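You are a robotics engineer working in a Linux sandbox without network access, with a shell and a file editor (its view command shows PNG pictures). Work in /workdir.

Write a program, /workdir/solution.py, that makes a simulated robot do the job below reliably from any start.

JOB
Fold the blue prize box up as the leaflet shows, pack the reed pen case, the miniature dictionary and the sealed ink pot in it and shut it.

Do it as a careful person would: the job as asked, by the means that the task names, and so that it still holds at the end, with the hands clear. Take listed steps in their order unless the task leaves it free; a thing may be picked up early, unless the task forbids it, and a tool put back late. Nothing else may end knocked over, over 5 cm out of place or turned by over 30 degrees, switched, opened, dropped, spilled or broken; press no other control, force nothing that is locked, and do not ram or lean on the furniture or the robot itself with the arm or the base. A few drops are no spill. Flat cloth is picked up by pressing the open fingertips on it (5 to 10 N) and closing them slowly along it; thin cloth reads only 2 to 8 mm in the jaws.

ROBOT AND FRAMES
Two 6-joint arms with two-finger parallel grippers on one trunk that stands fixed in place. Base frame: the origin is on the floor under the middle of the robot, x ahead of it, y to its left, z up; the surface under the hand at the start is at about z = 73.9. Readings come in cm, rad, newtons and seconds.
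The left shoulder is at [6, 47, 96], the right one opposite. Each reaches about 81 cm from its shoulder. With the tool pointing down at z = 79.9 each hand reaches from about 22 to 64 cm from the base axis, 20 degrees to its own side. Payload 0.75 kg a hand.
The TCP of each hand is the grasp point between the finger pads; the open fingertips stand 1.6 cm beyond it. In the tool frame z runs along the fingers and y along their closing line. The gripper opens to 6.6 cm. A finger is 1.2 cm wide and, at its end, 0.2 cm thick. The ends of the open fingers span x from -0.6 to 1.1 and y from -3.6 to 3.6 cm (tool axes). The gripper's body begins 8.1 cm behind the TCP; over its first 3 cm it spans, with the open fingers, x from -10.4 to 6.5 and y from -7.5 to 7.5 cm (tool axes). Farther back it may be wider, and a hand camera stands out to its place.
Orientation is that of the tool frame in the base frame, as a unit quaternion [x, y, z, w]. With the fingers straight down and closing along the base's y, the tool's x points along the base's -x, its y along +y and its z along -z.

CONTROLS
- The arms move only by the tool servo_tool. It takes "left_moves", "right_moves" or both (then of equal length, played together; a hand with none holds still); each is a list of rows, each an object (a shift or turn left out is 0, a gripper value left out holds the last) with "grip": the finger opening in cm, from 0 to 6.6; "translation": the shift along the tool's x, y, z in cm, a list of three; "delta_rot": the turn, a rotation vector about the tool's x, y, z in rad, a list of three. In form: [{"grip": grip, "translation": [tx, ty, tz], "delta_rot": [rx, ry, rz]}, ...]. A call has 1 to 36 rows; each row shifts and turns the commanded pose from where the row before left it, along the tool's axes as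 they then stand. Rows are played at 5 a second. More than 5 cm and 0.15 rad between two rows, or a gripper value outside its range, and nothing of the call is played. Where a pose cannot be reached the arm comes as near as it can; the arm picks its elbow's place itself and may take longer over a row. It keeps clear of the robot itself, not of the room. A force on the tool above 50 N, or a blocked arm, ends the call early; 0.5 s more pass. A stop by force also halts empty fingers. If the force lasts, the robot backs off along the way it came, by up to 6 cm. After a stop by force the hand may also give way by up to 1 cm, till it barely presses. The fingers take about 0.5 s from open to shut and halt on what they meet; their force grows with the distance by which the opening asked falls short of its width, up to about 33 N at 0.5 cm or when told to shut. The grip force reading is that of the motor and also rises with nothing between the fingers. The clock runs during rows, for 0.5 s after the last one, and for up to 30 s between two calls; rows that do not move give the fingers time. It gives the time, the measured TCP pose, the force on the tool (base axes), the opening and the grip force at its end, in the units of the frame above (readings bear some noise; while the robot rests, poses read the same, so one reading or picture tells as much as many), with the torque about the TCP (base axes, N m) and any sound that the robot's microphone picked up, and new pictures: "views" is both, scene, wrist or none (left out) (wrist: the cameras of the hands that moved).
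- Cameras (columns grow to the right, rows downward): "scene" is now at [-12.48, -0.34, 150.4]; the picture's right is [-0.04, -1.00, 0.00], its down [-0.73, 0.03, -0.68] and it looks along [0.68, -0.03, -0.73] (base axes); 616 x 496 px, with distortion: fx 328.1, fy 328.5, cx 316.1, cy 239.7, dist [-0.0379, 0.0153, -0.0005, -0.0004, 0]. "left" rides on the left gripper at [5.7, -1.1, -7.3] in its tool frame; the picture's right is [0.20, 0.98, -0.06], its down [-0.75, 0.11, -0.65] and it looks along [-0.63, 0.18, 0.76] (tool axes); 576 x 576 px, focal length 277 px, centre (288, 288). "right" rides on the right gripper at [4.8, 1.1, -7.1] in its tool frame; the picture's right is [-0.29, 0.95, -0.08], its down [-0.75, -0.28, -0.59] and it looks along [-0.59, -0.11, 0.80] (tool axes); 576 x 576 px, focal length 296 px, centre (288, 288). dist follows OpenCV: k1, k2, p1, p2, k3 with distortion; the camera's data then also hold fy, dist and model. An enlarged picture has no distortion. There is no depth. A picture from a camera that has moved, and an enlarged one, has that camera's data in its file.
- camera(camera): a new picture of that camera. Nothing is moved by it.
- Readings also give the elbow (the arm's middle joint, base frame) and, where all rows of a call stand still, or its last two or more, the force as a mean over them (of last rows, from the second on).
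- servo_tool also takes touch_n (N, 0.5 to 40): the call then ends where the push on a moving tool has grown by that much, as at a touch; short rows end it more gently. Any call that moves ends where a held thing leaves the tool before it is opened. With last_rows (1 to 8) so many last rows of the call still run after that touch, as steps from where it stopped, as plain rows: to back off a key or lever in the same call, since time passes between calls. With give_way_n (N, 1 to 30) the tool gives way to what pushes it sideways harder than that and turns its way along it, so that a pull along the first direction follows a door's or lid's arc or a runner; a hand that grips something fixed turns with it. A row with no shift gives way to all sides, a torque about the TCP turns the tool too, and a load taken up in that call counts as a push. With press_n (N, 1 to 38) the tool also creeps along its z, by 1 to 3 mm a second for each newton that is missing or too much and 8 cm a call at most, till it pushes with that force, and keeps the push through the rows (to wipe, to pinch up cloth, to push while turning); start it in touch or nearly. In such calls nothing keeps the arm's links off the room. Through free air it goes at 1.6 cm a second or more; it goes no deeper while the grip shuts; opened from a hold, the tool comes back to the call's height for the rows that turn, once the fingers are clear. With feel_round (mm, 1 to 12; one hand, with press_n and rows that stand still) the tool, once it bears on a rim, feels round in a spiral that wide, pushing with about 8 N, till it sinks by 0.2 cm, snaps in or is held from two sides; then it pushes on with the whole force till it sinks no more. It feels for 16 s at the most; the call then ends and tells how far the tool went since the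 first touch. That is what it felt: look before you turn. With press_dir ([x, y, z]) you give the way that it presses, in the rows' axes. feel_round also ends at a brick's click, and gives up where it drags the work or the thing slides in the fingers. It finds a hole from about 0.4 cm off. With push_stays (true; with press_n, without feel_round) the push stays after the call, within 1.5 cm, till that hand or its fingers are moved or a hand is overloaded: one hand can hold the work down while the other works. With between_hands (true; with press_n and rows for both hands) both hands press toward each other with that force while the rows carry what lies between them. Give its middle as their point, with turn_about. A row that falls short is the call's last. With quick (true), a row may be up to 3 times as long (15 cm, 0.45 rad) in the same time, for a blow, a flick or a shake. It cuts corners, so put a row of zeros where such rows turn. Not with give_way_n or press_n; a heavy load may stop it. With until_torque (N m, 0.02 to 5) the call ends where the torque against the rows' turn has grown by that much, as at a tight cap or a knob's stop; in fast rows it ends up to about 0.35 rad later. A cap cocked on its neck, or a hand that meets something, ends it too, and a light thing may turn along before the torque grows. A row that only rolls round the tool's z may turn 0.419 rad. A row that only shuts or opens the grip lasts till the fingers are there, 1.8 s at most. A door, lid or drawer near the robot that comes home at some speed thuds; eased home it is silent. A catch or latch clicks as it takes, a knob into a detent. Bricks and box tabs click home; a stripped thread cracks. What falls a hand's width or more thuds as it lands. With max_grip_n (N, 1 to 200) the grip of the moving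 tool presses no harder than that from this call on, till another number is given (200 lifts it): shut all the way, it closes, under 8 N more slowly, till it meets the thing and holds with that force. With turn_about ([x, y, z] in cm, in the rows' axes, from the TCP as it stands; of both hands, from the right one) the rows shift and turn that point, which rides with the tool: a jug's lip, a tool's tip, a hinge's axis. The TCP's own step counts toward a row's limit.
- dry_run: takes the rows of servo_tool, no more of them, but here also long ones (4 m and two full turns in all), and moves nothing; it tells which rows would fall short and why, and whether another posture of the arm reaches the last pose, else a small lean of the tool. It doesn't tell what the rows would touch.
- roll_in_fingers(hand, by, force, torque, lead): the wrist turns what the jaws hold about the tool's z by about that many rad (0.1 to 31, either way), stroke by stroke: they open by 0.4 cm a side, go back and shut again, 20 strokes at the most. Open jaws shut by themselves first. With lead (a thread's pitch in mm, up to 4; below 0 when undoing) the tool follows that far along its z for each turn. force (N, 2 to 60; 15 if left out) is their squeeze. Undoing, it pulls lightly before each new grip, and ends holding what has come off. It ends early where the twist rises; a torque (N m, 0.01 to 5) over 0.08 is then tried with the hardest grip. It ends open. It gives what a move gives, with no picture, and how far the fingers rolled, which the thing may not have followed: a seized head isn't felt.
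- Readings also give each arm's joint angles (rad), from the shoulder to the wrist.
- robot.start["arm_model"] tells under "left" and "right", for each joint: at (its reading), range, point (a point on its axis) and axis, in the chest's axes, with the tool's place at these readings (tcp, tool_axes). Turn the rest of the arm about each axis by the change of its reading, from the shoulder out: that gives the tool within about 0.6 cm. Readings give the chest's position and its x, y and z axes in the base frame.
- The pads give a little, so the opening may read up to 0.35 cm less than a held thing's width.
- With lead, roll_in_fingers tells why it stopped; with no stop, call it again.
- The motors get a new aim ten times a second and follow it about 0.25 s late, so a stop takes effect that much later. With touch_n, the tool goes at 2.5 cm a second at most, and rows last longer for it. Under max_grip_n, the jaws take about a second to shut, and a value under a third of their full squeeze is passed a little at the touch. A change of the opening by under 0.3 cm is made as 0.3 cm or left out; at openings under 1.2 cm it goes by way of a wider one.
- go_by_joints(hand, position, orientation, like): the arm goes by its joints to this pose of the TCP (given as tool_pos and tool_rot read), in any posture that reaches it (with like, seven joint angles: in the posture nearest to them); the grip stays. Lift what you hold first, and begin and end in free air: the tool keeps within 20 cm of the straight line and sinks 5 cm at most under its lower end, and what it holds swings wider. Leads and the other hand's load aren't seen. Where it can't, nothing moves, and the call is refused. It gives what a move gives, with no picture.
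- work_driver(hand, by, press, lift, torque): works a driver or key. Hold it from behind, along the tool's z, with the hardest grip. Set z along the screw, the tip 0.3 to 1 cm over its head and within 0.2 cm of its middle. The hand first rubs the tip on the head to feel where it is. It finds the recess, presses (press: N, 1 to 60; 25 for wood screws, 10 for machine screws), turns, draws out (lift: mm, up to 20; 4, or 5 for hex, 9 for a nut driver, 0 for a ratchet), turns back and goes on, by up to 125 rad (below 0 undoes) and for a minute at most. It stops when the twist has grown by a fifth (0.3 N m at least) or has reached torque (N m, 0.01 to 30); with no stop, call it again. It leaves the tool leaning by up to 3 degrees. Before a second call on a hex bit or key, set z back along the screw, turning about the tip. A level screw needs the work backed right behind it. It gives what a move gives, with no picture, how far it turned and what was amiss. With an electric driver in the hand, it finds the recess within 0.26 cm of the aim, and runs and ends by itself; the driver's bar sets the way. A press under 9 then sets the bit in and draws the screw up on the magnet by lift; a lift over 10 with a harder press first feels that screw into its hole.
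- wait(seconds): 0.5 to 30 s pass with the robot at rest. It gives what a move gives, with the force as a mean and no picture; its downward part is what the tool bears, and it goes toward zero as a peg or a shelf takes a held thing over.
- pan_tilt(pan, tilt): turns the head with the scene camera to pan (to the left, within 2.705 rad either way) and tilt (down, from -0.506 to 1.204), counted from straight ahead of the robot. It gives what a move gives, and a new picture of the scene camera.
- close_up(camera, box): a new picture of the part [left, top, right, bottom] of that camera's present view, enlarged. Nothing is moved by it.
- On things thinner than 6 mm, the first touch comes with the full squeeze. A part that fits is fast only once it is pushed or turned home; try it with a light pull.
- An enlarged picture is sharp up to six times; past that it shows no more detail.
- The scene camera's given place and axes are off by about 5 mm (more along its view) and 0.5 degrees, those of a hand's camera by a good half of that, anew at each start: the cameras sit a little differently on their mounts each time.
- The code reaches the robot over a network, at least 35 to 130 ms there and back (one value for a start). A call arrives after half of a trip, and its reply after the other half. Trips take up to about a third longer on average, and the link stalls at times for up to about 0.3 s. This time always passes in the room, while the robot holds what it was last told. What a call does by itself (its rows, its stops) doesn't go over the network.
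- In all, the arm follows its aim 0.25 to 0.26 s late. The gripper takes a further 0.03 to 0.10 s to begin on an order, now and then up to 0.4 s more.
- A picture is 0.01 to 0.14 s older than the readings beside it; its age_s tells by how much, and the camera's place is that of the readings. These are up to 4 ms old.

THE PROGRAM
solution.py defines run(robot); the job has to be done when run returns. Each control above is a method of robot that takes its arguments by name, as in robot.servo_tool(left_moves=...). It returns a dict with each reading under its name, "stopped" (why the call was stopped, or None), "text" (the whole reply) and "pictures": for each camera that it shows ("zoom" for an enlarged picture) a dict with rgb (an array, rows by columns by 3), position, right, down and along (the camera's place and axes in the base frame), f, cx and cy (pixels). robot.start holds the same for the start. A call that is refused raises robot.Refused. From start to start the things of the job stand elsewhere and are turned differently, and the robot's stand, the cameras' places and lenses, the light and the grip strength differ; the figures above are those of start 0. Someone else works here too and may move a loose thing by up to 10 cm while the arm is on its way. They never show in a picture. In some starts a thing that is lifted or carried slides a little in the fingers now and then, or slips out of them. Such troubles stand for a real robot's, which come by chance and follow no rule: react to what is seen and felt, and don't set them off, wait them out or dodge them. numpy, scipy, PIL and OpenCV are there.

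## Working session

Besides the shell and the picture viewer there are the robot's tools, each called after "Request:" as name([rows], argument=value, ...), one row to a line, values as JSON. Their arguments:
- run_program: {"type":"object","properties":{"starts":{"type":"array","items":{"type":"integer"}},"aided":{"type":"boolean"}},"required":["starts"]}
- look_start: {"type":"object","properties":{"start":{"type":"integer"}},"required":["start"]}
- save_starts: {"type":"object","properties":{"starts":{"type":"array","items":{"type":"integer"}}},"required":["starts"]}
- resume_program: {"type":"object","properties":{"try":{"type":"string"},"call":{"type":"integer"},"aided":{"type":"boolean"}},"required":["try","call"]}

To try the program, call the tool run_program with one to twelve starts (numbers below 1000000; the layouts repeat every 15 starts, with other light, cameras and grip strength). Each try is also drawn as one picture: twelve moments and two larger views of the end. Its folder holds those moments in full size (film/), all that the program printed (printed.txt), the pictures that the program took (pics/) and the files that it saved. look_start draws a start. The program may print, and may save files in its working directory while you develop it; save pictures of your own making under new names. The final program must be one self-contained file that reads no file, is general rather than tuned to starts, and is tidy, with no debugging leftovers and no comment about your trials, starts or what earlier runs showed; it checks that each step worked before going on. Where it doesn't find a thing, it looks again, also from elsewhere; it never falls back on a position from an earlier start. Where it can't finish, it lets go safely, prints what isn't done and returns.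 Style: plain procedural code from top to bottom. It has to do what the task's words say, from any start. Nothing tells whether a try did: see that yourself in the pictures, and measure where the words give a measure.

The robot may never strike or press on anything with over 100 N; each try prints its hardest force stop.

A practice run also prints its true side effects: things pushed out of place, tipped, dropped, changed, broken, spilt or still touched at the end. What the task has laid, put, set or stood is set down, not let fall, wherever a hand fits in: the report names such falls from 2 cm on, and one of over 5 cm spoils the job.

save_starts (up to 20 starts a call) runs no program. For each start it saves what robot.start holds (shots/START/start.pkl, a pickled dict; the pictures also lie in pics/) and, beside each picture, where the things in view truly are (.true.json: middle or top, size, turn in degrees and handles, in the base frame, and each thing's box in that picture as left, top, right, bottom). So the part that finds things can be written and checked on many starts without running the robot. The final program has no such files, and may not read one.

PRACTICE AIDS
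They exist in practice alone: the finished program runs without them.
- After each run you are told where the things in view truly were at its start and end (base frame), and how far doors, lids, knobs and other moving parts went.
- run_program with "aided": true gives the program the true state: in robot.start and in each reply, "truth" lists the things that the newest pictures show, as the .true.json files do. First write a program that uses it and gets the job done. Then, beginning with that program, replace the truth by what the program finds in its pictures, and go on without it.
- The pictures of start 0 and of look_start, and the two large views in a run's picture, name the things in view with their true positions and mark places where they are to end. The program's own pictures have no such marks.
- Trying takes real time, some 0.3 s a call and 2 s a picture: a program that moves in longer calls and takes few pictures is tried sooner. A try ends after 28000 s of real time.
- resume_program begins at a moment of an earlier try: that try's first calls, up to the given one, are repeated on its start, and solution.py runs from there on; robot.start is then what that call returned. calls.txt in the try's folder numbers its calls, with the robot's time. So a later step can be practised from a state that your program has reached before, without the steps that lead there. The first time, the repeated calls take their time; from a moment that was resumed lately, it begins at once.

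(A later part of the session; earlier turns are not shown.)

```bash
cd /workdir && cat dev/fold.py
```

```text
from pack import *
# ---------------------------------------------------------------- folding

UPRIGHT = aim(0, 0, 0)
STARTS = {  # hand, place of the box, from crease to edge, place along the crease, the hand's heading, span, press, roll
    'near': ('right', WORK, 4.32, -4.8, 90, 5.6, 28, 32),
    'far': ('right', WORK, 4.32, -4.8, 90, 5.6, 32, 32),
    'top': ('right', WORK, 4.79, 0, 0, 6.2, 28, 42),
    'near_wing': ('left', (42, -7), 3.5, 19.5, -90, 5.6, 28, 28),
    'far_wing': ('left', PACK, 3.5, 19.5, -90, 5.6, 32, 28),
    'flap': ('left', PACK, 3.5, 0, 0, 5.6, 26, 28)}
SIDE_WALL = dict(hand='right', length=4.32, place=WORK, hold=(4.8, aim(-80, 28, 180)),
                 push=(-3.2, aim(90, 18, 180), 16), bend=145, want=84, least=78)
WING = dict(hand='left', length=3.5, place=PACK, hold=(12, aim(90, 29, 90), 28),
            push=(19.5, aim(-90, 18, 180), 12), bend=157, want=91, least=84)
WALLS = dict(near=SIDE_WALL, far=SIDE_WALL, near_wing=WING, far_wing=WING,
             flap=dict(WING, hold=(14, aim(90, 32, 90), 26), push=(0, aim(-90, 15, -90), 12), bend=99, want=59, least=48))


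def on_table(place):
    return pose(None, (*place, S['box'][2, 3]))


def slide_blank(target):
    """Slides the blank between two finger pads, one at each of its ends."""
    def pads(share, out, z, down=0, inward=0):
        B, keys = between(S['box'], target, share), {}
        for h, name, length in (('right', 'inner', 4.12), ('left', 'flap', 3.53)):
            C = crease_frame(name)
            tip = leaned(h, B @ pad(C, tilted(C, 9), length + out, z, 6.6), B[:3, 1])
            keys[h] = key(inv(S['box']) @ tip, 6.6, -down * Z - inward * SIDE[h] * Y)
        return keys

    reach(pads(0, 1, 1.2), within=0.3)
    way = [pads(0, 1, 0.3), pads(0, 1, -HALF, 5), pads(0, 0, -HALF, 5)]
    way += [pads(share, 0, -HALF, 5, 4) for share in (0, 0.25, 0.5, 0.75, 1, 1)]
    way += [pads(1, 0, -HALF, 5), pads(1, 1, -HALF, 2), pads(1, 1, 2)]
    work({h: [keys[h] for keys in way] for h in SIDE}, 0.5)
    S['box'] = target


def wall_grip(grip, B=np.eye(4), force=0, z=2.8):
    return key(B @ pose(UPRIGHT, (0, -6.32, z)), grip, -force * Z)


def take_box_to(target):
    """Grips the front wall and slides the box by it."""
    reach({'right': wall_grip(3.5)})
    work({'right': [wall_grip(0.5)] * 5 + [wall_grip(0.5, inv(S['box']) @ target)] * 2}, 0.8, turn=0.04, max_grip_n=20)
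    S['box'] = target


def let_wall_go():
    work({'right': [wall_grip(0.5)] * 3 + [wall_grip(3.5)] * 3 + [wall_grip(3.5, z=7)]}, max_grip_n=200)


def slide_box(place, within=2.5):
    """Brings the box to where the arms reach the next piece of work well."""
    if apart(S['box'], on_table(place)) > within:
        if S['locked']:
            take_box_to(on_table(place))
            let_wall_go()
        else:
            slide_blank(on_table(place))
        inspect(*SIDE)
    return apart(S['box'], on_table(place)) <= within


def crease_frame(name, along=0):
    """On a flat crease: x toward the panel's free edge, z up."""
    _, point, axis, _ = PANELS[name]
    axis = np.array([*axis, 0.])
    return pose(np.stack([np.cross(Z, axis), -axis, Z], 1), np.array([*point, 0.]) + along * abs(axis))


def pad(C, R, x, z, width):
    """The pose that has the tip of the outer finger's pad at x, z of a crease's frame; with the width negative, the inner's."""
    return pose(R, apply(C, [x, 0, z]) - np.sign(R[:, 1] @ C[:3, 0]) * R[:, 1] * width / 2)


def tilted(C, tilt, R=UPRIGHT):
    return rotm(np.radians(tilt) * C[:3, 1]) @ R


def outer_spot(name, v, **angles):
    """Where a spot on a panel's outer face goes, as x, z in the frame of the front or back crease."""
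    p = apply(frames(angles)[name], [0, v, -HALF])
    return np.array([p[1] * np.sign(v) - 6.65, p[2]])


def is_started(name):
    return S['angles'][name] + S['angles']['inner'] * (name == 'top') > 9


def start_fold(name):
    """One fingertip presses on the card behind the crease, the other squeezes the edge, and the hand rolls."""
    if is_started(name):
        return True
    h, place, length, along, heading, span, press, roll = STARTS[name]
    C = crease_frame(name, along)

    def at(tilt, z, grip, force, out=0):
        return key(pad(C, tilted(C, tilt, aim(heading, 0)), length - span - 0.1 + out, z, 0.2 - span), grip, -force * Z)

    persist(slide_box, place, 1.7 if along else 3)
    aside(OTHER[h])
    reach({h: at(6, 1.5, 6.6, 0, 0.5 * span - 2.6)}, within=0.15)
    expect(**{name: (0, 19, 38)})
    landing = [at(6, z, 6.6, force, 0.5 * span - 2.6) for z, force in ((0.85, 0), (0.5, 2))]
    work({h: landing + [at(6, 0.45, span, force) for force in (2, 2, 2, 10, 20, press)]}, 0.3)
    for tilt in range(5, -2, -1):
        work({h: [at(tilt, max(0.1 * tilt - 0.15, HALF), span, press)]})
        inner_tip_bears = (S['box'] @ C)[:3, 1] @ S['reply'][h + '_ft_torque'] > 0.1
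        if inner_tip_bears and tilt < 5:
            break
    squeeze = S['squeezes'][0]
    work({h: [at(tilt, HALF, 3, press)] * 2}, max_grip_n=squeeze)
    for last, limit, relief in ((-4, 13, 0), (-13, 12, 0), (-22, 9, 3), (-roll, 6, 6)):
        press -= relief
        work({h: [at(a, 0.2, 3, press) for a in range(last, tilt, 3)][::-1]}, max_grip_n=min(squeeze, limit))
        tilt = last
        if width_of(h) < span - 1.2:
            break
    move({h: [key(tip_of(h), 3, -press * k * Z) for k in (0.7, 0.4)] + [key(tip_of(h), width_of(h) + 0.4)] * 2})
    move({h: [raised(tip_of(h), 4)]}, 0.7, max_grip_n=200)
    inspect(h)
    if not is_started(name):
        S['squeezes'] = S['squeezes'][1:] + [squeeze]
    return is_started(name)


def fold_wall(name):
    """One finger scoops the lifted edge up and bends it well past its angle, since the card springs back."""
    persist(start_fold, name)
    wall = WALLS[name]
    h, length, (along, upright, force) = wall['hand'], wall['length'], wall['push']
    persist(slide_box, wall['place'], 3.5)
    hold(OTHER[h], *wall['hold'])
    C = crease_frame(name, along)
    R, low, way = tilted(C, 5, upright), np.clip(length * sin(S['angles'][name]) - 0.6, 0.1, 0.4), []
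    for a in np.linspace(S['angles'][name], wall['bend'] + S['extra'].get(name, 0), 18):
        x, z = (length * cos(a), length * sin(a) - 1.3) if a < 90 else ((length - 1.3) * cos(a), (length - 1.3) * sin(a))
        way.append(pad(C, R, x + HALF * sin(a) - 0.2 * max(cos(a), 0), max(z - HALF * cos(a), low), 6.6))
    reach({h: key(pad(C, R, length + 0.7, low, 6.6), 6.6)})
    expect(**{name: (0, wall['want'], 110)}, **{ear: (-40, -12, 4) for ear in HINGES if PANELS[ear][0] == name})
    work({h: way}, 0.6, max_grip_n=200)
    insist(h, force)
    wait(7)
    work({h: way[:6:-2]})
    angle = inspect(h)[name]
    if angle > wall['want'] - 25:
        S['extra'][name] = min(S['extra'].get(name, 0) + (wall['want'] - angle) / 0.8, 18)
    return angle > wall['least']


def fold_ear(name):
    """Breaks the crease by the ear's low corner, then pinches the ear toward the side, which the other finger backs."""
    wall, h = PANELS[name][0], 'right' if name.endswith('fe') else 'left'
    side, end = (1 if wall == 'far' else -1), SIDE[h]

    def at(u, v, z, width, force=0):
        return key(pose(aim(-90 * end, 25 + 7 * end, 180), (side * (u - width / 2), end * (6.33 + v), z)), width, -end * force * Y)

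    if S['angles'][name] > 70:
        return True
    persist(slide_box, WORK, 3.5)
    hold(OTHER[h], *(SIDE_WALL['hold'] if h == 'right' else (-10, aim(80, 18, 180))))
    look(**{wall: (66, 100), name: (-40, 110)})
    first, outside_ear = S['angles'][name], np.clip(abs(corners(np.eye(4), S['angles'], [name])[:, 0]).max() + 1, 11.2, 13.4)
    reach({h: at(outside_ear, 4, 1, outside_ear - 6.8) if first < 45 else at(10, 5, 1.5, 4.3)})
    expect(**{name: (-40, 86, 120), wall: (66, S['angles'][wall], 100)})
    if first < 45:
        work({h: [at(8.9 - 3.8 * sin(a), 4 * cos(a) + 0.5 * sin(a), 1.1, 3.8, 3 * max(sin(a), 0)) for a in np.linspace(min(first, 0), 110, 12)]}, 0.7)
        work({h: [at(5.3, 3, 1.4, 4.3), at(6.5, 5, 1.5, 4.3), at(10, 5, 1.5, 4.3)]}, 1.2)
    way = [at(10, 2.6, 1.5, 4.3), at(10, 0, 1.8, 4.8, 3)]
    for a in np.linspace(100, 140, 9):
        outer = np.interp(a, [100, 130], [9.9, 9.05])
        way.append(at(outer, 3.5 * cos(a), 0.015 * a + 0.4, outer - 8.65 + 3.5 * sin(a), 4))
    work({h: way}, 0.5)
    wait(7)
    work({h: [at(9.3, 2.8, 2, 2.9)]}, 0.7)
    return inspect(h)[name] > 70


def raise_front():
    """Scoops the front wall up by its inner half and holds it upright."""
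    persist(start_fold, 'top')
    hold('left', 2.2, aim(-90, 40, -90))
    C = crease_frame('front')
    R = tilted(C, 45)
    way = [pad(C, R, 8.3, 0.65, 6.6)]
    for a in np.linspace(2, 92, 16):
        width, spot = np.interp(a, [30, 80], [6.6, 3]), outer_spot('inner', -14.64, front=a, top=20 + 0.25 * a, inner=3 + 0.1 * a)
        way.append(key(pad(C, R, *spot, width), width, 3 * C[:3, :3] @ [-sin(1.5 * a), 0, cos(1.5 * a)]))
    reach({'right': key(pad(C, R, 10, 0.7, 6.6), 6.6)}, within=0.15)
    expect(front=(0, 52, 80), top=(0, 27, 60), inner=(2, 4, 6))
    work({'right': way}, 0.6)
    wait(7)
    work({'right': way[:6:-2]})
    return inspect('right')['front'] > 38


def double_front():
    """One finger rolls the inner wall down and draws the front wall back meanwhile, which would else wedge the ears under it."""
    C, (front, top, inner) = crease_frame('front', 5.2), (S['angles'][name] for name in ('front', 'top', 'inner'))
    first = min(front + top + inner, 170)
    square = max(140, first + 10)
    slopes = [first - 27, first, square, 190, 215, 240, 270]
    fronts = [front - 14, front, min(90, front + 0.75 * (square - first)), 80, 81, 85, 90]
    tops = [top - 6, top, max(top, 22), 40, 46, 54, 66]

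    def at(slope):
        front, top = np.interp(slope, slopes, fronts), np.interp(slope, slopes, tops)
        x, z = outer_spot('inner', -14.64, front=front, top=top, inner=slope - front - top)
        x += np.interp(slope, [170, 230], [0.3, 0])
        tilt, width = (np.degrees(np.arctan2(z - 1.5, 0.3 - x)), np.hypot(z - 1.5, 0.3 - x)) if slope > 190 else (40, 4.6)
        push = np.interp(slope, [87, 190], [0, 4]) * C[:3, :3] @ [-0.5 * max(sin(slope), 0), 0, cos(min(slope, 180))]
        return key(pad(C, tilted(C, min(tilt, 42)), x, z, -width), width, push)

    reach({'right': at(slopes[0])})
    expect(front=(30, 90, 94), top=(10, 36, 40), inner=(20, 72, 80))
    work({'right': [at(a) for a in np.linspace(slopes[0], 180, 13)[1:]]}, 0.6)
    work({'right': [at(a) for a in range(185, 256, 5)]}, 0.3, max_grip_n=20)
    work({'right': pinch(0, tip_of('right')[2, 3] - S['box'][2, 3])}, max_grip_n=200)
    return 0.5 < width_of('right') < 1.4


def pinch(grip, z=1.8):
    return [key(pose(UPRIGHT, (5.2, -6.33, z)), grip, -4 * Z)] * 5


def roll_front():
    """The right hand pinches the double wall shut, and the left presses on its ridge till the tabs click into the floor."""
    def ridge(z, force=0):
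        return key(pose(aim(-41, 28, -90), (-6.3, -6.25, z)), 0, -force * Z)

    hold('left', 2.2, aim(-90, 40, -90))
    clicks = S['clicks']
    if double_front():
        work({'right': pinch(1.5) + pinch(0)})
        reach({'left': ridge(6)}, within=0.15)
        work({'left': [ridge(4.9), *(ridge(4.6, force) for force in (7, 14, 21, 27))]}, 0.3)
        for _ in range(4):
            if S['clicks'] == clicks:
                work({'right': pinch(1.4) + pinch(0)})
        work({'right': pinch(1.4)})
        wait(7)
        work({'left': [ridge(4.6, 12), ridge(4.6), ridge(7)]})
    work({'right': pinch(6.6)})
    if inspect(*SIDE)['front'] > 80 and S['clicks']:
        S['locked'] = dict.fromkeys(('front', 'top', 'inner', 'far', 'near', 'far_fe', 'near_fe'), 90)
        S['angles'].update(S['locked'])
    return bool(S['locked'])


def raise_back():
    """Tips the box by its front wall, so that a finger gets under the lid, and holds the back wall upright."""
    inspect(*SIDE)
    take_box_to(on_table(PACK))
    edge = pose(None, (0, -6.8, -HALF))
    work({'right': [wall_grip(0.5, edge @ pose(rotm(0.16 * X)) @ inv(edge))]}, 0.8, turn=0.03)
    C = crease_frame('back')
    R = tilted(C, 45)
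    travel({'left': boxed(key(pad(C, R, 21, 4, 6.6), 6.6))}, 11)
    expect(back=(0, 46, 80), lid=(0, 0, 40))
    work({'left': [pad(C, R, 18, 1, 6.6), pad(C, R, 14.6, 0.9, 6.6)]}, 0.8)
    work({'right': [wall_grip(0.5, force=5)]}, turn=0.03)
    way = [pad(C, R, *outer_spot('lid', 20.95, back=a, lid=4 + 0.1 * a), 6.6) for a in np.linspace(8, 90, 14)]
    work({'left': way}, 1)
    wait(7)
    work({'left': way[:4:-1]})
    let_wall_go()
    work({'left': [way[5] @ pose(None, -7 * Z)]})
    return inspect(*SIDE)['back'] > 30


def on_back(back, lid, push=(0, 0, 0)):
    """The left hand with one fingertip on the lid; as that comes down, the other gets behind the back wall."""
    C, width, tilt = crease_frame('back'), np.interp(back + lid, [60, 118], [2, 6.3]), np.interp(back + lid, [66, 116], [58, 40])
    return key(pad(C, tilted(C, tilt), *outer_spot('lid', 16.45, back=back, lid=lid), -width - 0.3), width, push)


def lower_lid():
    """The right hand's fingertips stop the box from sliding, while the left pushes the lid over till its wings are inside."""
    def stop(v):
        return key(pose(aim(90, 48), (0, v, 3.4)), 6.6)

    back, lid = S['angles']['back'], S['angles']['lid']
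    way = [on_back(a, max(lid, np.interp(a, [38, 70, 80, 88], [0, 10, 16, 26]))) for a in np.linspace(back - 8, 88, 7)]
    reach({'right': stop(-8.3), 'left': key(pose(None, 9 * Y) @ way[0][0], way[0][1])})
    expect(back=(30, 55, 94), lid=(0, 35, 96))
    work({'right': [stop(-7.1)]}, 0.4)
    work({'left': way + [on_back(90, max(lid, a), -force * (Y + Z)) for a, force in ((36, 1), (44, 1.5), (55, 1.5), (63, 1.5))]}, 0.5)
    work({'right': [stop(-13)]}, 1)
    S['angles'].update(back=89, lid=61)
    aside('right')
    look(lid=(44, 72), far_wing=(0, 100), near_wing=(0, 100))


def astride(*stations):
    """Waypoints through stations: the lower fingertip's place, the angle at which the upper holds the lid, the push to the back."""
    C, way = crease_frame('back'), []
    rows = [np.r_[low, outer_spot('lid', 21, back=89, lid=lid) - low, force] for low, lid, force in stations]
    for a, b in zip(rows[:1] + rows, rows):
        for x, z, across, up, force in np.linspace(a, b, 2 + int(abs(b - a)[:4].max() / 0.3))[1:]:
            width = np.hypot(across, up)
            way.append(key(pad(C, tilted(C, -np.degrees(np.arctan2(up, across))), x, z, -width), width, force * Y))
    return way


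def tuck_flap():
    """The left hand backs the box. One finger of the right bends the flap, and the other leads the lid down."""
    def at(angle, flap, slack, force):
        return outer_spot('flap', 25.85, back=89, lid=max(angle, lid), flap=flap), max(angle, lid) - slack, force

    lid, flap = min(S['angles']['back'] + S['angles']['lid'] - 89, 76), min(S['angles']['flap'], 62)
    tip, width, _ = astride(at(0, flap, 8, 0))[0]
    reach({'right': key(pose(None, 1.3 * Z) @ tip, width)}, 13, within=0.15)
    expect(back=(30, 87, 94), lid=(0, 68, 96), flap=(-20, 90, 100))
    work({'right': astride(at(0, flap, 8, 0), at(60, 75, 5, 1))}, 0.4)
    work({'left': [on_back(90, 59, -2 * Y)]}, 0.2)
    work({'right': astride(at(60, 75, 5, 1), at(62, 98, 2, 3), at(63, 118, 0, 4))}, 0.4)
    work({'left': [on_back(90, 59, -force * Y) for force in (3, 4)]})
    work({'right': astride(at(63, 118, 0, 4), at(74, 118, 0, 4), at(74, 116, -5, 4))}, 0.4)
    work({'left': [on_back(90, 59, -force * Y) for force in (3, 2, 1)],
          'right': astride(at(74, 116, -5, 4), ((-12.85, 5.6), 82, 1), ((-14.6, 5.3), 84, 0))}, 0.4)


def shut_lid():
    def on_lid(lid):
        return (-15.4, 19.7 - 0.175 * lid), lid, 0

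    slope = inspect(*SIDE)['back'] + S['angles']['lid']
    if slope < 148:
        persist(slide_box, PACK, 2.5 if slope < 80 else 9)
        lower_lid()
    elif slope < 170:
        reach({'left': on_back(84, 65)})
    if slope < 170:
        tuck_flap()
    else:
        reach({'right': astride(on_lid(70))[0]})
    expect(back=(30, 87, 94), lid=(0, 94, 98), flap=(-20, 86, 100), far_wing=(-10, 90, 100), near_wing=(-10, 90, 100))
    work({'right': astride(on_lid(85), on_lid(92))}, 0.3)
    move({'right': [key(ARM['right']['goal'], push=-2 * Z)]})
    wait(8)
    work({'left': [pose(None, Y + Z) @ inv(S['box']) @ ARM['left']['goal']]})
    aside('left')
    work({'right': astride(on_lid(84))}, 0.3)
    rest()
    wait(3)
    angles = inspect()
    return angles['back'] + angles['lid'] > 176 and min(angles[name] for name in ('back', 'flap', 'far_wing', 'near_wing')) > 60
```

```bash
cd /workdir && cat dev/ctl.py dev/hands.py dev/steps.py
```

```text
from see import *
# ---------------------------------------------------------------- moving

S = {}
ARM = {}
RESTS = ((29, 42, 100, 0), (38, 36, 108, -20), (26, 24, 104, -40))


def begin(robot):
    S.update(robot=robot, reply=robot.start, scene=np.eye(4), card={}, angles=dict.fromkeys(HINGES, 0), things={}, moved={}, extra={},
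             locked={}, clicks=0, squeezes=[10.5, 12.5, 8.5])
    S['box'] = pose(None, 74 * Z)
    for h in SIDE:
        T = read_tool(robot.start, h)
        ARM[h] = dict(errors=np.zeros(10), command=T, goal=T @ TIP, q=joints(robot.start, h), way=np.zeros(6, int),
                      trim=np.zeros(6), grip=robot.start[h + '_width'], views=[], run=np.zeros(6), push=np.zeros(3), load=None, post=None,
                      lag=np.radians([[0] * 6, [0.17, 0.5, 0.6, 0.17, 0.1, 0.2], [-0.17, -1.3, -0.2, -0.17, -0.3, -0.2]]),
                      mount=inv(T) @ cam_pose(robot.start['pictures'][h]))


def tip_of(h):
    return true_tool(S['reply'], h, ARM[h]['errors']) @ TIP


def width_of(h):
    return S['reply'][h + '_width']


def lag_scale(h, q):
    return np.array([1, np.clip(chain(h, q)[3][1] / 6.5, 0.3, 1.4), 1, 1, 1, 1])


def reachable(h, tip, margin=0.):
    """The same pose, drawn toward the shoulder as far as the arm needs."""
    inward = unit((shoulder(h) - apply(tip, [-0.3, 0, -21.75])) * [1, 1, 0])
    return pose(None, inward * max(0, margin - spare(h, tip))) @ tip


def key(tip, grip=None, push=(0, 0, 0)):
    """A waypoint: the fingertips' pose, the opening, and the force they are to exert there."""
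    return tip, grip, np.array(push, float)


def as_key(point):
    return point if isinstance(point, tuple) else key(point)


def command_for(h, goal, grip, push):
    """The command for a true pose of the fingertips; it leads each joint by what its friction holds back."""
    arm = ARM[h]
    q = ik(h, reachable(h, goal) @ inv(TIP), arm['q'] + arm['errors'][:6])
    _, axes, points, _ = chain(h, q)
    q += np.cross(axes, goal[:3, 3] - points) @ push / 100 / STIFFNESS - joint_errors(h, q, arm['errors'])
    way = np.where(abs(q - arm['q']) > 3e-4, np.sign(q - arm['q']), arm['way']).astype(int)
    arm['trim'] *= (way == arm['way']) * np.exp(-abs(q - arm['q']) / 0.1)
    arm['run'] = np.where(way == arm['way'], arm['run'], 0) + abs(q - arm['q'])
    arm.update(q=q, way=way, goal=goal, grip=grip, push=push, post=None)
    lead = arm['lag'][way, range(6)] * lag_scale(h, q) + arm['trim']
    return fk(h, np.clip(q + lead, LOW + 0.005, HIGH - 0.005)), grip


def between(A, B, t):
    return pose(A[:3, :3] @ rotm(t * rotv(A[:3, :3].T @ B[:3, :3])), A[:3, 3] + t * (B[:3, 3] - A[:3, 3]))


def shares(spans, step, turn):
    count = max(max(1, np.ceil(np.linalg.norm(d[:3]) / step), np.ceil(np.linalg.norm(d[3:]) / turn)) for d in spans)
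    return np.arange(1, count + 1) / count


def row_to(h, T, grip):
    step = inv(ARM[h]['command']) @ T
    ARM[h]['command'] = T
    return {'translation': step[:3, 3].tolist(), 'delta_rot': rotv(step[:3, :3]).tolist(), 'grip': float(np.clip(grip, 0, 6.6))}


def send(commands, **options):
    """Plays commands; card that gives way between the jaws reads as a lost hold, which is no reason to stop."""
    moments = list(zip(*commands.values()))
    while moments:
        rows, played = {h: [] for h in commands}, []
        for i, moment in enumerate(moments):
            parts = shares([gap(T, ARM[h]['command']) for h, (T, _) in zip(rows, moment)], 4.9, 0.147)
            if len(played) + len(parts) > 36:
                break
            played += [i + (t == 1) for t in parts]
            for h, (T, grip) in zip(rows, moment):
                start = ARM[h]['command']
                rows[h] += [row_to(h, between(start, T, t), grip) for t in parts]
        S['reply'] = reply = S['robot'].servo_tool(**{h + '_moves': r for h, r in rows.items()}, **options)
        S['clicks'] += reply['text'].count('click')
        done = played[-1]
        if reply['stopped'] or 'out of reach' in reply['text']:
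            harmless = 'held thing' in reply['text'] and all(ARM[h]['load'] is None for h in rows)
            for h in SIDE:
                ARM[h]['command'] = read_tool(reply, h)
                if h not in rows or not harmless:
                    ARM[h].update(goal=tip_of(h), q=joints(reply, h), way=np.zeros(6, int), trim=np.zeros(6), push=np.zeros(3), post=None)
            if not harmless:
                raise RuntimeError(reply['stopped'] or 'a pose is out of reach')
            row = re.search(r'row (\d+)', reply['text'])
            done = max(1, played[min(int(row[1]), len(played)) - 1] - 1) if row else done
        moments = moments[done:]


def move(paths, step=2.5, turn=0.11, within=None, **options):
    """Moves fingertips through poses or waypoints, both hands in time with each other."""
    rows = {h: [] for h in paths}
    for i in range(max(map(len, paths.values()))):
        legs = {h: as_key(path[min(i, len(path) - 1)]) for h, path in paths.items()}
        parts = shares([gap(leg[0], ARM[h]['goal']) for h, leg in legs.items()], step, turn)
        for h, (goal, grip, push) in legs.items():
            start, before, grip = ARM[h]['goal'], ARM[h]['push'], ARM[h]['grip'] if grip is None else grip
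            rows[h] += [command_for(h, between(start, goal, t), grip, before + t * (push - before)) for t in parts]
    send(rows, **options)
    if within:
        settle(list(paths), within)


def settle(hands, within):
    """In free air: learns the joints' lag and works the rest of the error off."""
    for attempt in range(4):
        rows = {}
        for h in hands:
            arm = ARM[h]
            error = arm['q'] - joints(S['reply'], h)
            if attempt == 0:
                learn = 0.35 * np.clip(error, -0.01, 0.01) * (arm['run'] > 0.03)
                arm['lag'][arm['way'], range(6)] += learn / lag_scale(h, arm['q'])
                arm['trim'] -= learn
            if np.linalg.norm(gap(arm['goal'], tip_of(h))[:3]) > within:
                off = abs(error) * [50, 50, 35, 15, 20, 4] > 0.4 * within
                way = np.where(off, np.sign(error), arm['way']).astype(int)
                arm['trim'] = np.clip(np.where(way == arm['way'], arm['trim'] + 0.9 * error * off, 0), -0.015, 0.015)
                arm['way'] = way
                rows[h] = [command_for(h, arm['goal'], arm['grip'], arm['push'])]
        if not rows:
            break
        send(rows)


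def insist(h, limit, within=0.15):
    """Against a load: pushes harder, up to a limit, till the fingertips are where they should be."""
    arm = ARM[h]
    for _ in range(3):
        error = gap(arm['goal'], tip_of(h))[:3]
        if np.linalg.norm(error) < within or np.linalg.norm(arm['push']) > limit - 0.1:
            break
        _, axes, points, _ = chain(h, arm['q'])
        J = np.cross(axes, arm['goal'][:3, 3] - points)
        push = arm['push'] + np.linalg.solve(J.T / STIFFNESS @ J / 100, error)
        move({h: [key(arm['goal'], push=push * min(1, limit / np.linalg.norm(push)))]})


def wait(seconds):
    S['reply'] = S['robot'].wait(seconds=seconds)
    S['clicks'] += S['reply']['text'].count('click')


def raised(tip, height):
    return pose(tip[:3, :3], [*tip[:2, 3], max(tip[2, 3], S['box'][2, 3] + height)])


def leaned(h, tip, axis=None, margin=1.8):
    """The pose turned about the fingertips, as little as brings the wrist within easy reach."""
    inward = np.cross(Z, unit((shoulder(h) - tip[:3, 3]) * [1, 1, 0]))
    axis = inward if axis is None else axis * (axis @ inward)
    for a in np.radians(np.arange(0, 32, 0.5)):
        turned = pose(rotm(a * axis) @ tip[:3, :3], tip[:3, 3])
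        if spare(h, turned) >= margin:
            break
    return turned


def clear_height():
    return max(8, corners(np.eye(4), S['angles'])[:, 2].max() + 3)


def travel(goals, height=None, within=0.25):
    """Takes any push off, then goes up, across and down to waypoints."""
    paths, height = {}, height or clear_height()
    for h, (goal, grip, _) in goals.items():
        here, push = ARM[h]['goal'], ARM[h]['push']
        ease = [key(here, push=k * push) for k in (0.6, 0.3, 0, 0)] + [pose(None, Z) @ here] if push.any() else []
        a, b = (ik(h, reachable(h, raised(tip, height)) @ inv(TIP)) for tip in (here, goal))
        way = [raised(fk(h, a + t * (b - a)) @ TIP, height) for t in np.linspace(0, 1, 5)]
        paths[h] = ease + way[:1] + [key(tip, grip) for tip in way[1:] + [goal]]
    move(paths, step=3, turn=0.14, within=within)


def rest(hands=SIDE, place=RESTS[0]):
    x, y, z, heading = place
    goals = {h: key(pose(aim(heading * SIDE[h], 0), [x, y * SIDE[h], z]), 6.6) for h in hands if ARM[h]['post'] != place}
    if goals:
        travel(goals, within=9)
    for h in hands:
        ARM[h]['post'] = place


from things import *
# ---------------------------------------------------------------- working at the box

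OTHER = {'left': 'right', 'right': 'left'}


class GiveUp(Exception):
    pass


def persist(step, *args):
    """Repeats a step till it tells that it has worked."""
    what = ' '.join([step.__name__, *(a for a in args if isinstance(a, str))]).replace('_', ' ')
    troubled = False
    for _ in range(6):
        try:
            if troubled:
                let_go()
                S['moved'] = {**{name: (max(a - 16, min(a, 0)), a + 16) for name, a in S['angles'].items() if name not in S['locked']}, **S['moved']}
                inspect()
            troubled = False
            if step(*args):
                return
        except (RuntimeError, S['robot'].Refused) as trouble:
            print(f'{what}: {trouble}')
            troubled = True
    raise GiveUp(what)


def let_go():
    """Takes all force off, puts back what a hand still carries, and draws the hands away."""
    wait(1)
    for h, arm in ARM.items():
        origin, arm['load'] = arm['load'], None
        if origin is not None and width_of(h) > 1.5:
            travel({h: key(origin)}, within=9)
        if arm['post'] not in ('aside', *RESTS):
            here, width = tip_of(h), width_of(h) + 1.5
            move({h: [here] + [key(here, width)] * 3 + [here @ pose(None, -5 * Z)]}, step=1, max_grip_n=200)
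    rest()


def boxed(point):
    """A waypoint of the box's frame in the base frame."""
    tip, grip, push = as_key(point)
    return key(S['box'] @ tip, grip, S['box'][:3, :3] @ push)


def work(paths, step=2.5, **options):
    move({h: [boxed(point) for point in path] for h, path in paths.items()}, step, **options)


def reach(points, height=None, within=0.25):
    """Takes hands to waypoints at the box; unless the other hand holds it, sees that it is still there."""
    height = height or clear_height()
    if any(ARM[h]['push'].any() for h in SIDE if h not in points):
        return travel({h: boxed(point) for h, point in points.items()}, height, within)
    travel({h: key(raised(boxed(point)[0], height), point[1]) for h, point in points.items()}, height, 9)
    if look() < 3:
        work({h: [point] for h, point in points.items()}, within=within)
        if look() < 0.5:
            return
    raise RuntimeError('the box has moved')


def aside(*hands):
    goals = {h: boxed(pose(aim(-90 * SIDE[h], 15, 180), (-3, 4 + 24 * SIDE[h], 11))) for h in hands
             if ARM[h]['post'] not in ('aside', RESTS[0])}
    if goals:
        travel(goals, within=9)
    for h in goals:
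        ARM[h]['post'] = 'aside'


def expect(**creases):
    """Notes the creases about to move, with the least, the likely and the largest angle that each may then have."""
    S['angles'].update({name: likely for name, (_, likely, _) in creases.items()})
    S['moved'] = {name: (low, high) for name, (low, _, high) in creases.items()}


def inspect(*hands):
    """Takes these hands out of the view and measures the creases that have moved."""
    aside(*hands)
    look(**S['moved'])
    S['moved'] = {}
    return S['angles']


def hold(h, v, R, force=22, z=0):
    """Pins the card down with the closed fingertips."""
    if ARM[h]['post'] != v:
        inspect(OTHER[h])
        reach({h: key(pose(R, (0, v, z + 1.5)), 0)}, within=0.15 if z else 0.4)
        work({h: [pose(R, (0, v, z + 0.6)), *(key(pose(R, (0, v, z + 0.35)), push=-k * force * Z) for k in (0.4, 0.8, 1))]}, 0.3)
        look()
        ARM[h]['post'] = v


from fold import *
# ---------------------------------------------------------------- the job

def set_up():
    persist(find_blank)
    persist(calibrate)
    persist(find_things, *SIZES)
    for name in SIZES:
        persist(make_room, name)
    persist(slide_box, WORK, 1.7)
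    persist(calibrate)


def fold_sides():
    for step in (start_fold, fold_wall):
        for name in ('near', 'far'):
            persist(step, name)
    for name in ('near_fe', 'far_fe', 'near_be', 'far_be'):
        persist(fold_ear, name)


def fold_front():
    persist(raise_front)
    persist(roll_front)


def fold_lid():
    for step in (start_fold, fold_wall):
        for name in ('near_wing', 'far_wing', 'flap'):
            persist(step, name)
    persist(raise_back)


def pack_things():
    for name in SIZES:
        persist(pack, name)


def shut_box():
    persist(shut_lid)


STAGES = [set_up, fold_sides, fold_front, fold_lid, pack_things, shut_box]


def run(robot):
    begin(robot)
    for i, stage in enumerate(STAGES):
        try:
            stage()
        except GiveUp as step:
            print(f'Could not {step}. Not done:', ', '.join(s.__name__.replace('_', ' ') for s in STAGES[i:]))
            try:
                let_go()
            except (RuntimeError, robot.Refused) as trouble:
                print(f'The hands could not be drawn away: {trouble}')
            return
    print('The box is folded, packed and shut.')
```

```bash
cd /workdir && cat dev/dbg.py dev/sm.py dev/res.sh dev/e1.py dev/e2.py dev/e3.py dev/e4.py; ls runs/078_start68 | head -80
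```

```text
from steps import *
def draw(pic,T,ang={},fit=None,sc=1):
    im=cv2.resize(pic['rgb'],None,fx=sc,fy=sc,interpolation=cv2.INTER_CUBIC); F=frames(ang)
    if fit is None or 'k' not in fit:
      for n,q in PANELS.items():
        Q=apply(T@F[n],np.c_[q[3],np.zeros(len(q[3]))])
        if (Q[:,2]>1).all(): cv2.polylines(im,[((project(pic,Q)+.5)*sc*16-8).astype('i4')],True,(255,255,0),1,cv2.LINE_AA,4)
    else:
      for k,g in zip(fit['k'],fit['good']):
        p=project(pic,apply(T@F[NAMES[RIM_PANEL[k]]],RIM_POINT[k]))
        cv2.circle(im,tuple(((p+.5)*sc).astype(int)),1,(0,255,0) if g else (255,0,0),-1)
    return im
import pickle,base64,time
from PIL import Image
np.set_printoptions(precision=2,suppress=True,linewidth=200)
TN={'':'floor','inner wall':'inner','wall top':'top','front wall':'front','back wall':'back','lid':'lid','lid flap':'flap','left side':'near','right side':'far','left front ear':'near_fe','right front ear':'far_fe','left back ear':'near_be','right back ear':'far_be','left lid wing':'near_wing','right lid wing':'far_wing'}
D=dict(done=0,skip=0,depth=0,stop=999,held=False,t0=time.time())
def log(*a):
    print(*a,file=open('log.txt','a'))
class Spy:
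    def __init__(s,r): s.r=r; s.n=0; s.truth={}; s.fresh={}; s.start=r.start; s.Refused=r.Refused; s.note(r.start)
    def note(s,o):
        if o.get('truth') and o.get('pictures'):
            s.fresh={TN.get(t['name'].replace('blue prize box','').strip(),t['name']):t for t in o['truth']}
            for n in SIZES:
                if n in s.fresh and n in s.truth and np.abs(np.subtract(s.fresh[n]['centre'],s.truth[n]['centre'])).max()>.25 and D['done']<29:
                    t=s.fresh[n]; log('   THING',n.split()[-1],s.truth[n]['centre'],'->',t['centre'],t['yaw'],t.get('tilt'))
            s.truth.update(s.fresh)
    def __getattr__(s,n):
        f=getattr(s.r,n)
        def g(**k):
            s.n+=1; o=f(**k); s.note(o)
            if n not in('close_up','camera','dry_run','pan_tilt'):
                for l in o['text'].split('\n'):
                    if l.strip() and not l.startswith(('time_s','left_','right_','chest','head pan')) and 'joints allow' not in l and 'stops so far' not in l: log('   [%d %.0fs]'%(s.n,o['time_s']),l[:110])
            return o
        return g
def ckpt(tag):
    pickle.dump(({k:v for k,v in S.items() if k not in('robot','check')},ARM,S['robot'].n,D['done'],S['robot'].truth),open('ck_%s_%d.pkl'%(tag,S['robot'].n),'wb'))
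_begin=begin
def begin(robot):
    if 'BLOB' not in globals(): return _begin(Spy(robot))
    s,a,n,D['skip'],t=min((pickle.loads(base64.b64decode(b)) for b in BLOB),key=lambda c:sum(abs(joints(c[0]['reply'],h)-joints(robot.start,h)).sum() for h in SIDE)); S.update(clicks=0,squeezes=[10.5,12.5,8.5],locked={k:90 for k,v in s['angles'].items() if v==90 and s['angles']['front']==90}); S.update(s); ARM.update(a); S['robot']=Spy(robot); S['robot'].n=n; S['robot'].truth=t
_persist=persist
def persist(step,*args):
    top=D['depth']==0
    if top:
        D['done']+=1
        if D['done']<=D['skip']: return
        if D['done']>min(D['stop'],D['skip']+D.get('steps',99)): raise SystemExit
    tag=step.__name__+' '+' '.join(a.split()[-1] for a in args if isinstance(a,str))
    def f(*a):
        n=S['robot'].n
        if top: log('== %d %s #%d t%.0f real %.0f'%(D['done'],tag,n,S['reply']['time_s'],time.time()-D['t0']))
        try: ok=step(*a)
        except RuntimeError as e: log('   ERROR',tag,e); [rep(h) for h in SIDE if ARM[h]['post'] is None and ARM[h]['goal'][2,3]<95]; fail(); raise
        if not ok: log('   FAILED',tag); print('failed',tag,S['robot'].n); fail()
        return ok
    f.__name__=step.__name__; D['depth']+=1
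    try: _persist(f,*args)
    finally: D['depth']-=1
    if top: ckpt('%02d'%D['done'])
def fail():
    D['fails']=D.get('fails',0)+1
    if D['fails']>=D.get('maxfail',99): peek('failed'); raise SystemExit
def rep(h,tag=''):
    B=inv(S['box']); log('  ',tag,h,'goal',(B@ARM[h]['goal'])[:3,3],'at',(B@tip_of(h))[:3,3],'push',ARM[h]['push'].round(1),'F',S['reply'][h+'_wrist_force'],'w',width_of(h),S['reply'][h+'_grasp_force'])
_insist=insist
def insist(h,*a,**k): _insist(h,*a,**k); rep(h,'insist')
def edge_pts(p,step=1.0):
    p=np.array(p,float); out=[]
    for a,b in [(i,(i+1)%4) for i in range(4)]+[(4+i,4+(i+1)%4) for i in range(4)]+[(i,i+4) for i in range(4)]:
        out+=list(np.linspace(p[a],p[b],int(np.linalg.norm(p[a]-p[b])/step)+2))
    return np.array(out)
BLK=[ring(*b[:4],b[4])+ring(*b[:4],b[5]) for b in HAND_BLOCKS]
BODYP=np.concatenate([edge_pts(b) for b in BLK]); BODYS=[hull(b) for b in BLK]
FING=[ring(-0.2,.8,0,s*.26,1.78)+ring(-2.8,2.4,s*.6,s*3.3,-5.5) for s in (-1,1)]; FINGP=[edge_pts(f) for f in FING]; FINGS=[hull(f) for f in FING]
def hand_geo(T,w):
    return apply(T,np.concatenate([BODYP,FINGP[0]-[0,w/2,0],FINGP[1]+[0,w/2,0]])), placed(np.array(BODYS+[placed(FINGS[0],pose(None,(0,-w/2,0))),placed(FINGS[1],pose(None,(0,w/2,0)))]),T)
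def sdist(P,solids): return (solids[...,:3]@P.T+solids[...,3:]).max(1).min()
_command_for,_send=command_for,send; PEND={h:[] for h in SIDE}
def command_for(h,goal,grip,push):
    PEND[h].append((goal,grip)); return _command_for(h,goal,grip,push)
def send(commands,**o):
    check(commands); _send(commands,**o)
    if D.get('trace') and D['trace'](D['done']):
        for h in commands: rep(h,'#%d'%S['robot'].n)
def check(commands):
    n=max(map(len,commands.values())); m={}
    def low(k,v): m[k]=min(m.get(k,99),v)
    for i in list(range(n))[::-2]:
        G={}
        for h in SIDE:
            tip,w=PEND[h][i] if h in commands else (ARM[h]['goal'],ARM[h]['grip'])
            G[h]=hand_geo(reachable(h,tip)@inv(TIP),w)
            if h in commands:
                T=commands[h][i][0]; q=ik(h,T); P=hand_geo(T,w)[0]
                low(h+' slab',np.maximum(P[:,0]-17.8,P[:,2]-83.5).min()-1); low(h+' q5',np.degrees(q[4])-10); low(h+' lim',np.degrees(np.minimum(q-LOW,HIGH-q)[[0,3,4,5]].min())-4)
                if 'box' in S:
                    low(h+' low',G[h][0][:len(BODYP),2].min()-S['box'][2,3]-1.5); low(h+' far',63.5-G[h][0][:,0].max())
                    low(h+' reach',spare(h,tip)+3*(tip[2,3]>S['box'][2,3]+6))
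        low('hands',min(sdist(G['left'][0],G['right'][1]),sdist(G['right'][0],G['left'][1]))-1)
    for h in SIDE: PEND[h].clear()
    bad={k:round(float(v),1) for k,v in m.items() if v<-.05}
    old=S.get('bad',{}); S['bad']=bad
    if any(v<old.get(k,.3)-.3 for k,v in bad.items()): log('   CHECK',S['robot'].n+1,bad)
def true_box():
    r=S['robot']; f=r.truth['floor']; ys=[f['yaw']]
    for k,off in(('back',0),('front',180),('near',90),('far',-90)):
        if k in r.fresh: a=r.fresh[k]['axis']; ys.append((np.degrees(np.arctan2(a[1],a[0]))-off+180)%360-180)
    return pose(rz(np.radians(np.mean(ys))),f['centre'])
def record(pic,tag):
    r=S['robot']
    pickle.dump(dict(pic={k:v for k,v in pic.items() if k not in('soft','blue','linear','rgb')},png=cv2.imencode('.png',pic['rgb'])[1],S={k:({a:b for a,b in v.items() if a!='pictures'} if k=='reply' else v) for k,v in S.items() if k not in('robot','check')},ARM={h:{k:v for k,v in ARM[h].items() if k!='views'} for h in SIDE},fresh=r.fresh,truth=r.truth),open('s_%03d_%s.pkl'%(r.n,tag),'wb'))
def changes():
    r=S['robot']; A={k:t['now'] for k,t in r.truth.items() if 'now' in t}; D['stale']=set(A)-set(r.fresh)
    old=D.setdefault('shown',{}); ch={k:v for k,v in A.items() if abs(v-old.get(k,0))>1.5}; old.update(ch)
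    return A,' '.join('%s=%.0f'%kv for kv in sorted(ch.items()))
def peek(tag):
    scene_picture(corners(S['box'],S['angles']),14); r=S['robot']
    if r.truth: f=r.truth['floor']; log('  ',tag,'#%d'%r.n,changes()[1],f['centre'][:2],f['yaw'],f['tilt'] or '')
_wait=wait
def wait(s):
    _wait(s)
    if D['held'] and s>1: peek('held')
    if s==1: log('   let_go widths',width_of('left'),width_of('right'))
_fit_box=fit_box
def fit_box(pic,*a,**k): D['fit']=f=_fit_box(pic,*a,**k); D['pic']=pic; return f
_look=look
def look(**ranges):
    r=S['robot']; n=r.n; d=_look(**ranges); o='   look #%d%s d%.1f s%.2f (%.1f %.1f %.1f)'%(r.n,'!'*(r.n-n-1),d,D['fit']['share'],*S['box'][:2,3],yaw_of(S['box']))
    if D.get('rec'): record(D['pic'],'look')
    if not r.truth: log(o,' '.join('%s=%.0f'%(k,S['angles'][k]) for k in ranges)); return d
    if D['done']<=8 and d<.3: S['toff']=inv(S['scene'])@S['box']@inv(true_box())
    e=gap(S['box'],S['scene']@S.get('toff',np.eye(4))@true_box()); A,ch=changes()
    bad=' '.join('%s %.0f/%.0f%s'%(k,v,A.get(k,0),'?'*(k in D['stale'])) for k,v in S['angles'].items() if abs(v-A.get(k,0))>(99 if k in('top','inner') and S['angles']['front']>80 else 2.5 if k in ranges else 9 if k in('top','inner') else 6) and (k not in D['stale'] or k in ranges))
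    log(o,ch,'OFF %.1f %.1f %.1f'%(e[0],e[1],np.degrees(e[5])) if np.hypot(*e[:2])>.25 or abs(e[5])>.03 else '','EST '+bad if bad else '')
    return d
_sightings=sightings
def sightings(pic,name,own=None):
    f=_sightings(pic,name,own); r=S['robot']; o=''
    if D.get('rec'): record(pic,name.split()[-1])
    if f and name in r.truth and 'toff' in S:
        t=r.truth[name]; T=S['scene']@S['toff']; per=90 if name==POT else 180
        o='err %s %.0f'%((f[0]['pose'][:2,3]-apply(T,t['centre'])[:2]).round(1),(yaw_of(f[0]['pose'])-t['yaw']-yaw_of(T)-90*(name==BOOK)+per/2)%per-per/2)
    log('   see #%d'%r.n,own or 'scene',name.split()[-1],[int(t['cost']) for t in f],*([f[0]['pose'][:2,3].round(1),apply(inv(S['box']),f[0]['pose'][:3,3]).round(1),f[0]['size'].round(1)] if f else []),o)
    return f
_work=work
def work(paths,step=2.5,**o):
    c=D.get('chunk',{}).get(D['done'])
    if not c: return _work(paths,step,**o)
    n=max(map(len,paths.values()))
    for i in range(0,n,c):
        _work({h:p[i:i+c] or p[-1:] for h,p in paths.items()},step,**o)
        for h in paths:
            rep(h)
            if D.get('wrist'): tipshot(h,D['wrist'])
        peek('row %d/%d'%(min(i+c,n),n))
def tipshot(h,s,r=55):
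    p=S['robot'].start['pictures'].get(h) or dict(f=290,cx=288,cy=288)
    uv=project(dict(f=p['f'],cx=288,cy=288),apply(inv(ARM[h]['mount']),[.3,s*width_of(h)/2,1.5]))
    pic=S['robot'].close_up(camera=h,box=[int(v) for v in np.clip(np.r_[uv-r,uv+r],0,576)])['pictures']['zoom']
    Image.fromarray(pic['rgb']).save('w_%03d.png'%S['robot'].n)
import sys,re,glob
# sm.py RUN[_startN] first last : compact log, one line per attempt
a,b=(int(v) for v in (sys.argv[2:4] or (1,99)))
for d in sorted(glob.glob('/workdir/runs/%s*'%sys.argv[1])):
    print('#####',d.split('/')[-1]); out=[]; n=0
    for l in open(d+'/log.txt'):
        l=re.sub(r'EST *$','',re.sub(r'(top|inner) 90/\d+\?? ?','',l.strip())).strip()
        if l.startswith('=='):
            n=int(l.split()[1]); l=re.sub(r' t\d+ real \d+','',l[3:]); out.append([n,re.sub(' +',' ',l)]); continue
        m=re.match(r'look #(\d+!*) d(\S+) s(\S+) \((.*?)\)(.*)',l)
        if m:
            l=' '.join(v for v in ['!'*m[1].count('!'),'d'+m[2] if float(m[2])>.35 else '','s'+m[3] if float(m[3])<.6 else '',m[5].strip()] if v)
        l=re.sub(r'(held|failed) #\d+ (.*?) *\[.*',r'(\2)',l)
        l=re.sub(r'THING (\w+) .* -> ',r'\1->',l)
        l=re.sub(r'see #\d+ (\w)\w+ (\w+) (\[.*?\]).*?(err.*|$)',r'\1\3\4',l)
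        if re.match(r'\w\[\d+\]err \[ ?-?0\.[0-3]? +-?0\.[0-3]? ?\] -?[0-4]$',l): l=''
        m=re.match(r'insist \w+ goal \[(.*?)\] at \[(.*?)\] push \[(.*?)\] F (\[.*?\])',l)
        if m:
            g,t,p=([float(v) for v in m[i].split()] for i in (1,2,3)); l='ins e(%s) p%.0f'%(' '.join('%.1f'%(y-x) for x,y in zip(g,t)),sum(v*v for v in p)**.5)
        l=re.sub(r'\(the readings.*|the force on the tool passed its limit at|; the commanded.*','',l)
        if l and not l.startswith('ERROR') or 'stopped' not in l and l: out[-1].append(re.sub(' +',' ',l))
    for o in out:
        if a<=o[0]<=b and len(o)>2: print(' | '.join(o[1:]))
#!/bin/bash
# res.sh 'run1 run2 (globs)' ck 'python settings'  -> builds solution.py for resume_program
cd /workdir; f=$(for r in $1; do ls runs/$r/ck_$2_*.pkl; done); echo "$3" > dev/e2.py; python3 dev/mk.py e2.py $f; echo $f
D.update(rec=True,held=True,maxfail=8)
D.update(steps=1,maxfail=1,held=True)
_w2=work
def work(p,step=2.5,**o):
    D['chunk']={16:3} if step in(.5,.8) else {}; D['wrist']=1
    _w2(p,step,**o)
    if step==.8: raise SystemExit
def tipshot(h,s,r=110):
    uv=project(dict(f=285,cx=288,cy=288),apply(inv(ARM[h]['mount']),[.3,0,1.5]))
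    Image.fromarray(S['robot'].close_up(camera=h,box=[int(v) for v in np.clip(np.r_[uv-r,uv+r],0,576)])['pictures']['zoom']['rgb']).save('w_%03d.png'%S['robot'].n)
def bench(name,sq,step,pre,press=None,last=-6):
    h, place, length, along, heading, span, p0, roll = STARTS[name]; press=press or p0
    C = crease_frame(name, along)
    def at(tilt, z, grip, force, out=0):
        return key(pad(C, tilted(C, tilt, aim(heading, 0)), length - span - 0.1 + out, z, 0.2 - span), grip, -force * Z)
    _persist(slide_box, place, 2.5)
    aside(OTHER[h])
    reach({h: at(6, 1.5, 6.6, 0, 0.5 * span - 2.6)}, within=0.15)
    landing = [at(6, z, 6.6, force, 0.5 * span - 2.6) for z, force in ((0.85, 0), (0.5, 2))]
    work({h: landing + [at(6, 0.45, span, force) for force in (2, 2, 2, 10, 20, press)]}, 0.3)
    for tilt in range(5, -2, -1):
        work({h: [at(tilt, max(0.1 * tilt - 0.15, HALF), span, press)]})
        if (S['box'] @ C)[:3, 1] @ S['reply'][h + '_ft_torque'] > 0.1 and tilt < 5: break
    work({h: [at(tilt, HALF, 3, press)] * pre+[at(a, 0.2, 3, press) for a in range(last, tilt, step)][::-1]}, max_grip_n=sq)
    w=width_of(h); p=(inv(S['box'])@tip_of(h))[:3,3]; scene_picture(corners(S['box'],S['angles']),14); a=S['robot'].fresh.get(name,{}).get('now')
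    S['reply']=S['robot'].wait(seconds=1); scene_picture(corners(S['box'],S['angles']),14)
    log('BENCH',sq,step,pre,press,'tilt',tilt,'w',w,width_of(h),'at',p,'angle',a,S['robot'].fresh.get(name,{}).get('now'))
    move({h: [key(tip_of(h), 3, -press * k * Z) for k in (0.7, 0.4)] + [key(tip_of(h), min(width_of(h) + 0.4, 6.6))] * 2})
    move({h: [raised(tip_of(h), 4)]}, 0.7, max_grip_n=200)
    inspect(h); log('BENCH   rest',S['robot'].truth[name]['now'])
def run(robot):
    begin(robot)
    for a in [(13,3,4),(13,5,3),(16,3,4),(20,3,4),(10,3,4),(16,3,4,24),(25,3,4),(13,3,4)]:
        try: bench('far',*a)
        except RuntimeError as e: log('BENCH',a,e); let_go(); look()
def bench_slide():
    sgn=-1
    for tag,lean,grip,force in (('closed18',18,0,9),('closed0',0,0,9),('open0',0,3,9),('open18',18,3,9),('closed45',45,0,9),('closed18 4N',18,0,4),('closed18 16N',18,0,16)):
        def at(u,z,f=0): return key(pose(aim(90,lean,0),(u,1,z)),grip,-f*Z)
        reach({'right':at(0,1.5)},within=.4); B=S['box'].copy()
        work({'right':[at(0,.6),at(0,.25,force),at(0,.25,force)]},.6); a=tip_of('right')
        work({'right':[at(3*sgn,.25,force)]},.6); b=tip_of('right'); rep('right',tag)
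        move({'right':[key(b),key(pose(None,2*Z)@b)]},.6)
        inspect(*SIDE); log('BENCH',tag,'tip',gap(b,a)[:2].round(1),'box',gap(S['box'],B)[:2].round(1)); sgn=-sgn
    raise SystemExit
_sb=slide_blank
def slide_blank(t): bench_slide()
calls.txt
ck_01_4.pkl
ck_02_32.pkl
ck_03_37.pkl
ck_04_38.pkl
ck_05_59.pkl
ck_06_78.pkl
ck_07_89.pkl
ck_08_118.pkl
ck_09_138.pkl
ck_10_158.pkl
ck_11_177.pkl
ck_12_190.pkl
ck_13_201.pkl
ck_14_212.pkl
ck_15_231.pkl
ck_16_245.pkl
ck_17_277.pkl
film
film.png
log.txt
pics
printed.txt
s_005_look.pkl
s_032_look.pkl
s_034_case.pkl
s_035_case.pkl
s_035_dictionary.pkl
s_036_dictionary.pkl
s_036_pot.pkl
s_037_pot.pkl
s_038_case.pkl
s_039_dictionary.pkl
s_044_dictionary.pkl
s_059_dictionary.pkl
s_060_pot.pkl
s_064_pot.pkl
s_078_pot.pkl
s_080_look.pkl
s_085_look.pkl
s_089_look.pkl
s_091_look.pkl
s_118_look.pkl
s_120_look.pkl
s_126_look.pkl
s_138_look.pkl
s_140_look.pkl
s_145_look.pkl
s_158_look.pkl
s_159_look.pkl
s_161_look.pkl
s_163_look.pkl
s_165_look.pkl
s_177_look.pkl
s_190_look.pkl
s_191_look.pkl
s_201_look.pkl
s_202_look.pkl
s_212_look.pkl
s_214_look.pkl
s_216_look.pkl
s_218_look.pkl
s_220_look.pkl
s_221_look.pkl
s_231_look.pkl
s_232_look.pkl
s_245_look.pkl
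s_247_look.pkl
s_249_look.pkl
s_262_look.pkl
s_263_look.pkl
s_265_look.pkl
s_267_look.pkl
s_269_look.pkl
s_277_look.pkl
s_287_look.pkl
s_288_look.pkl
s_290_look.pkl
s_293_look.pkl
s_295_look.pkl
```

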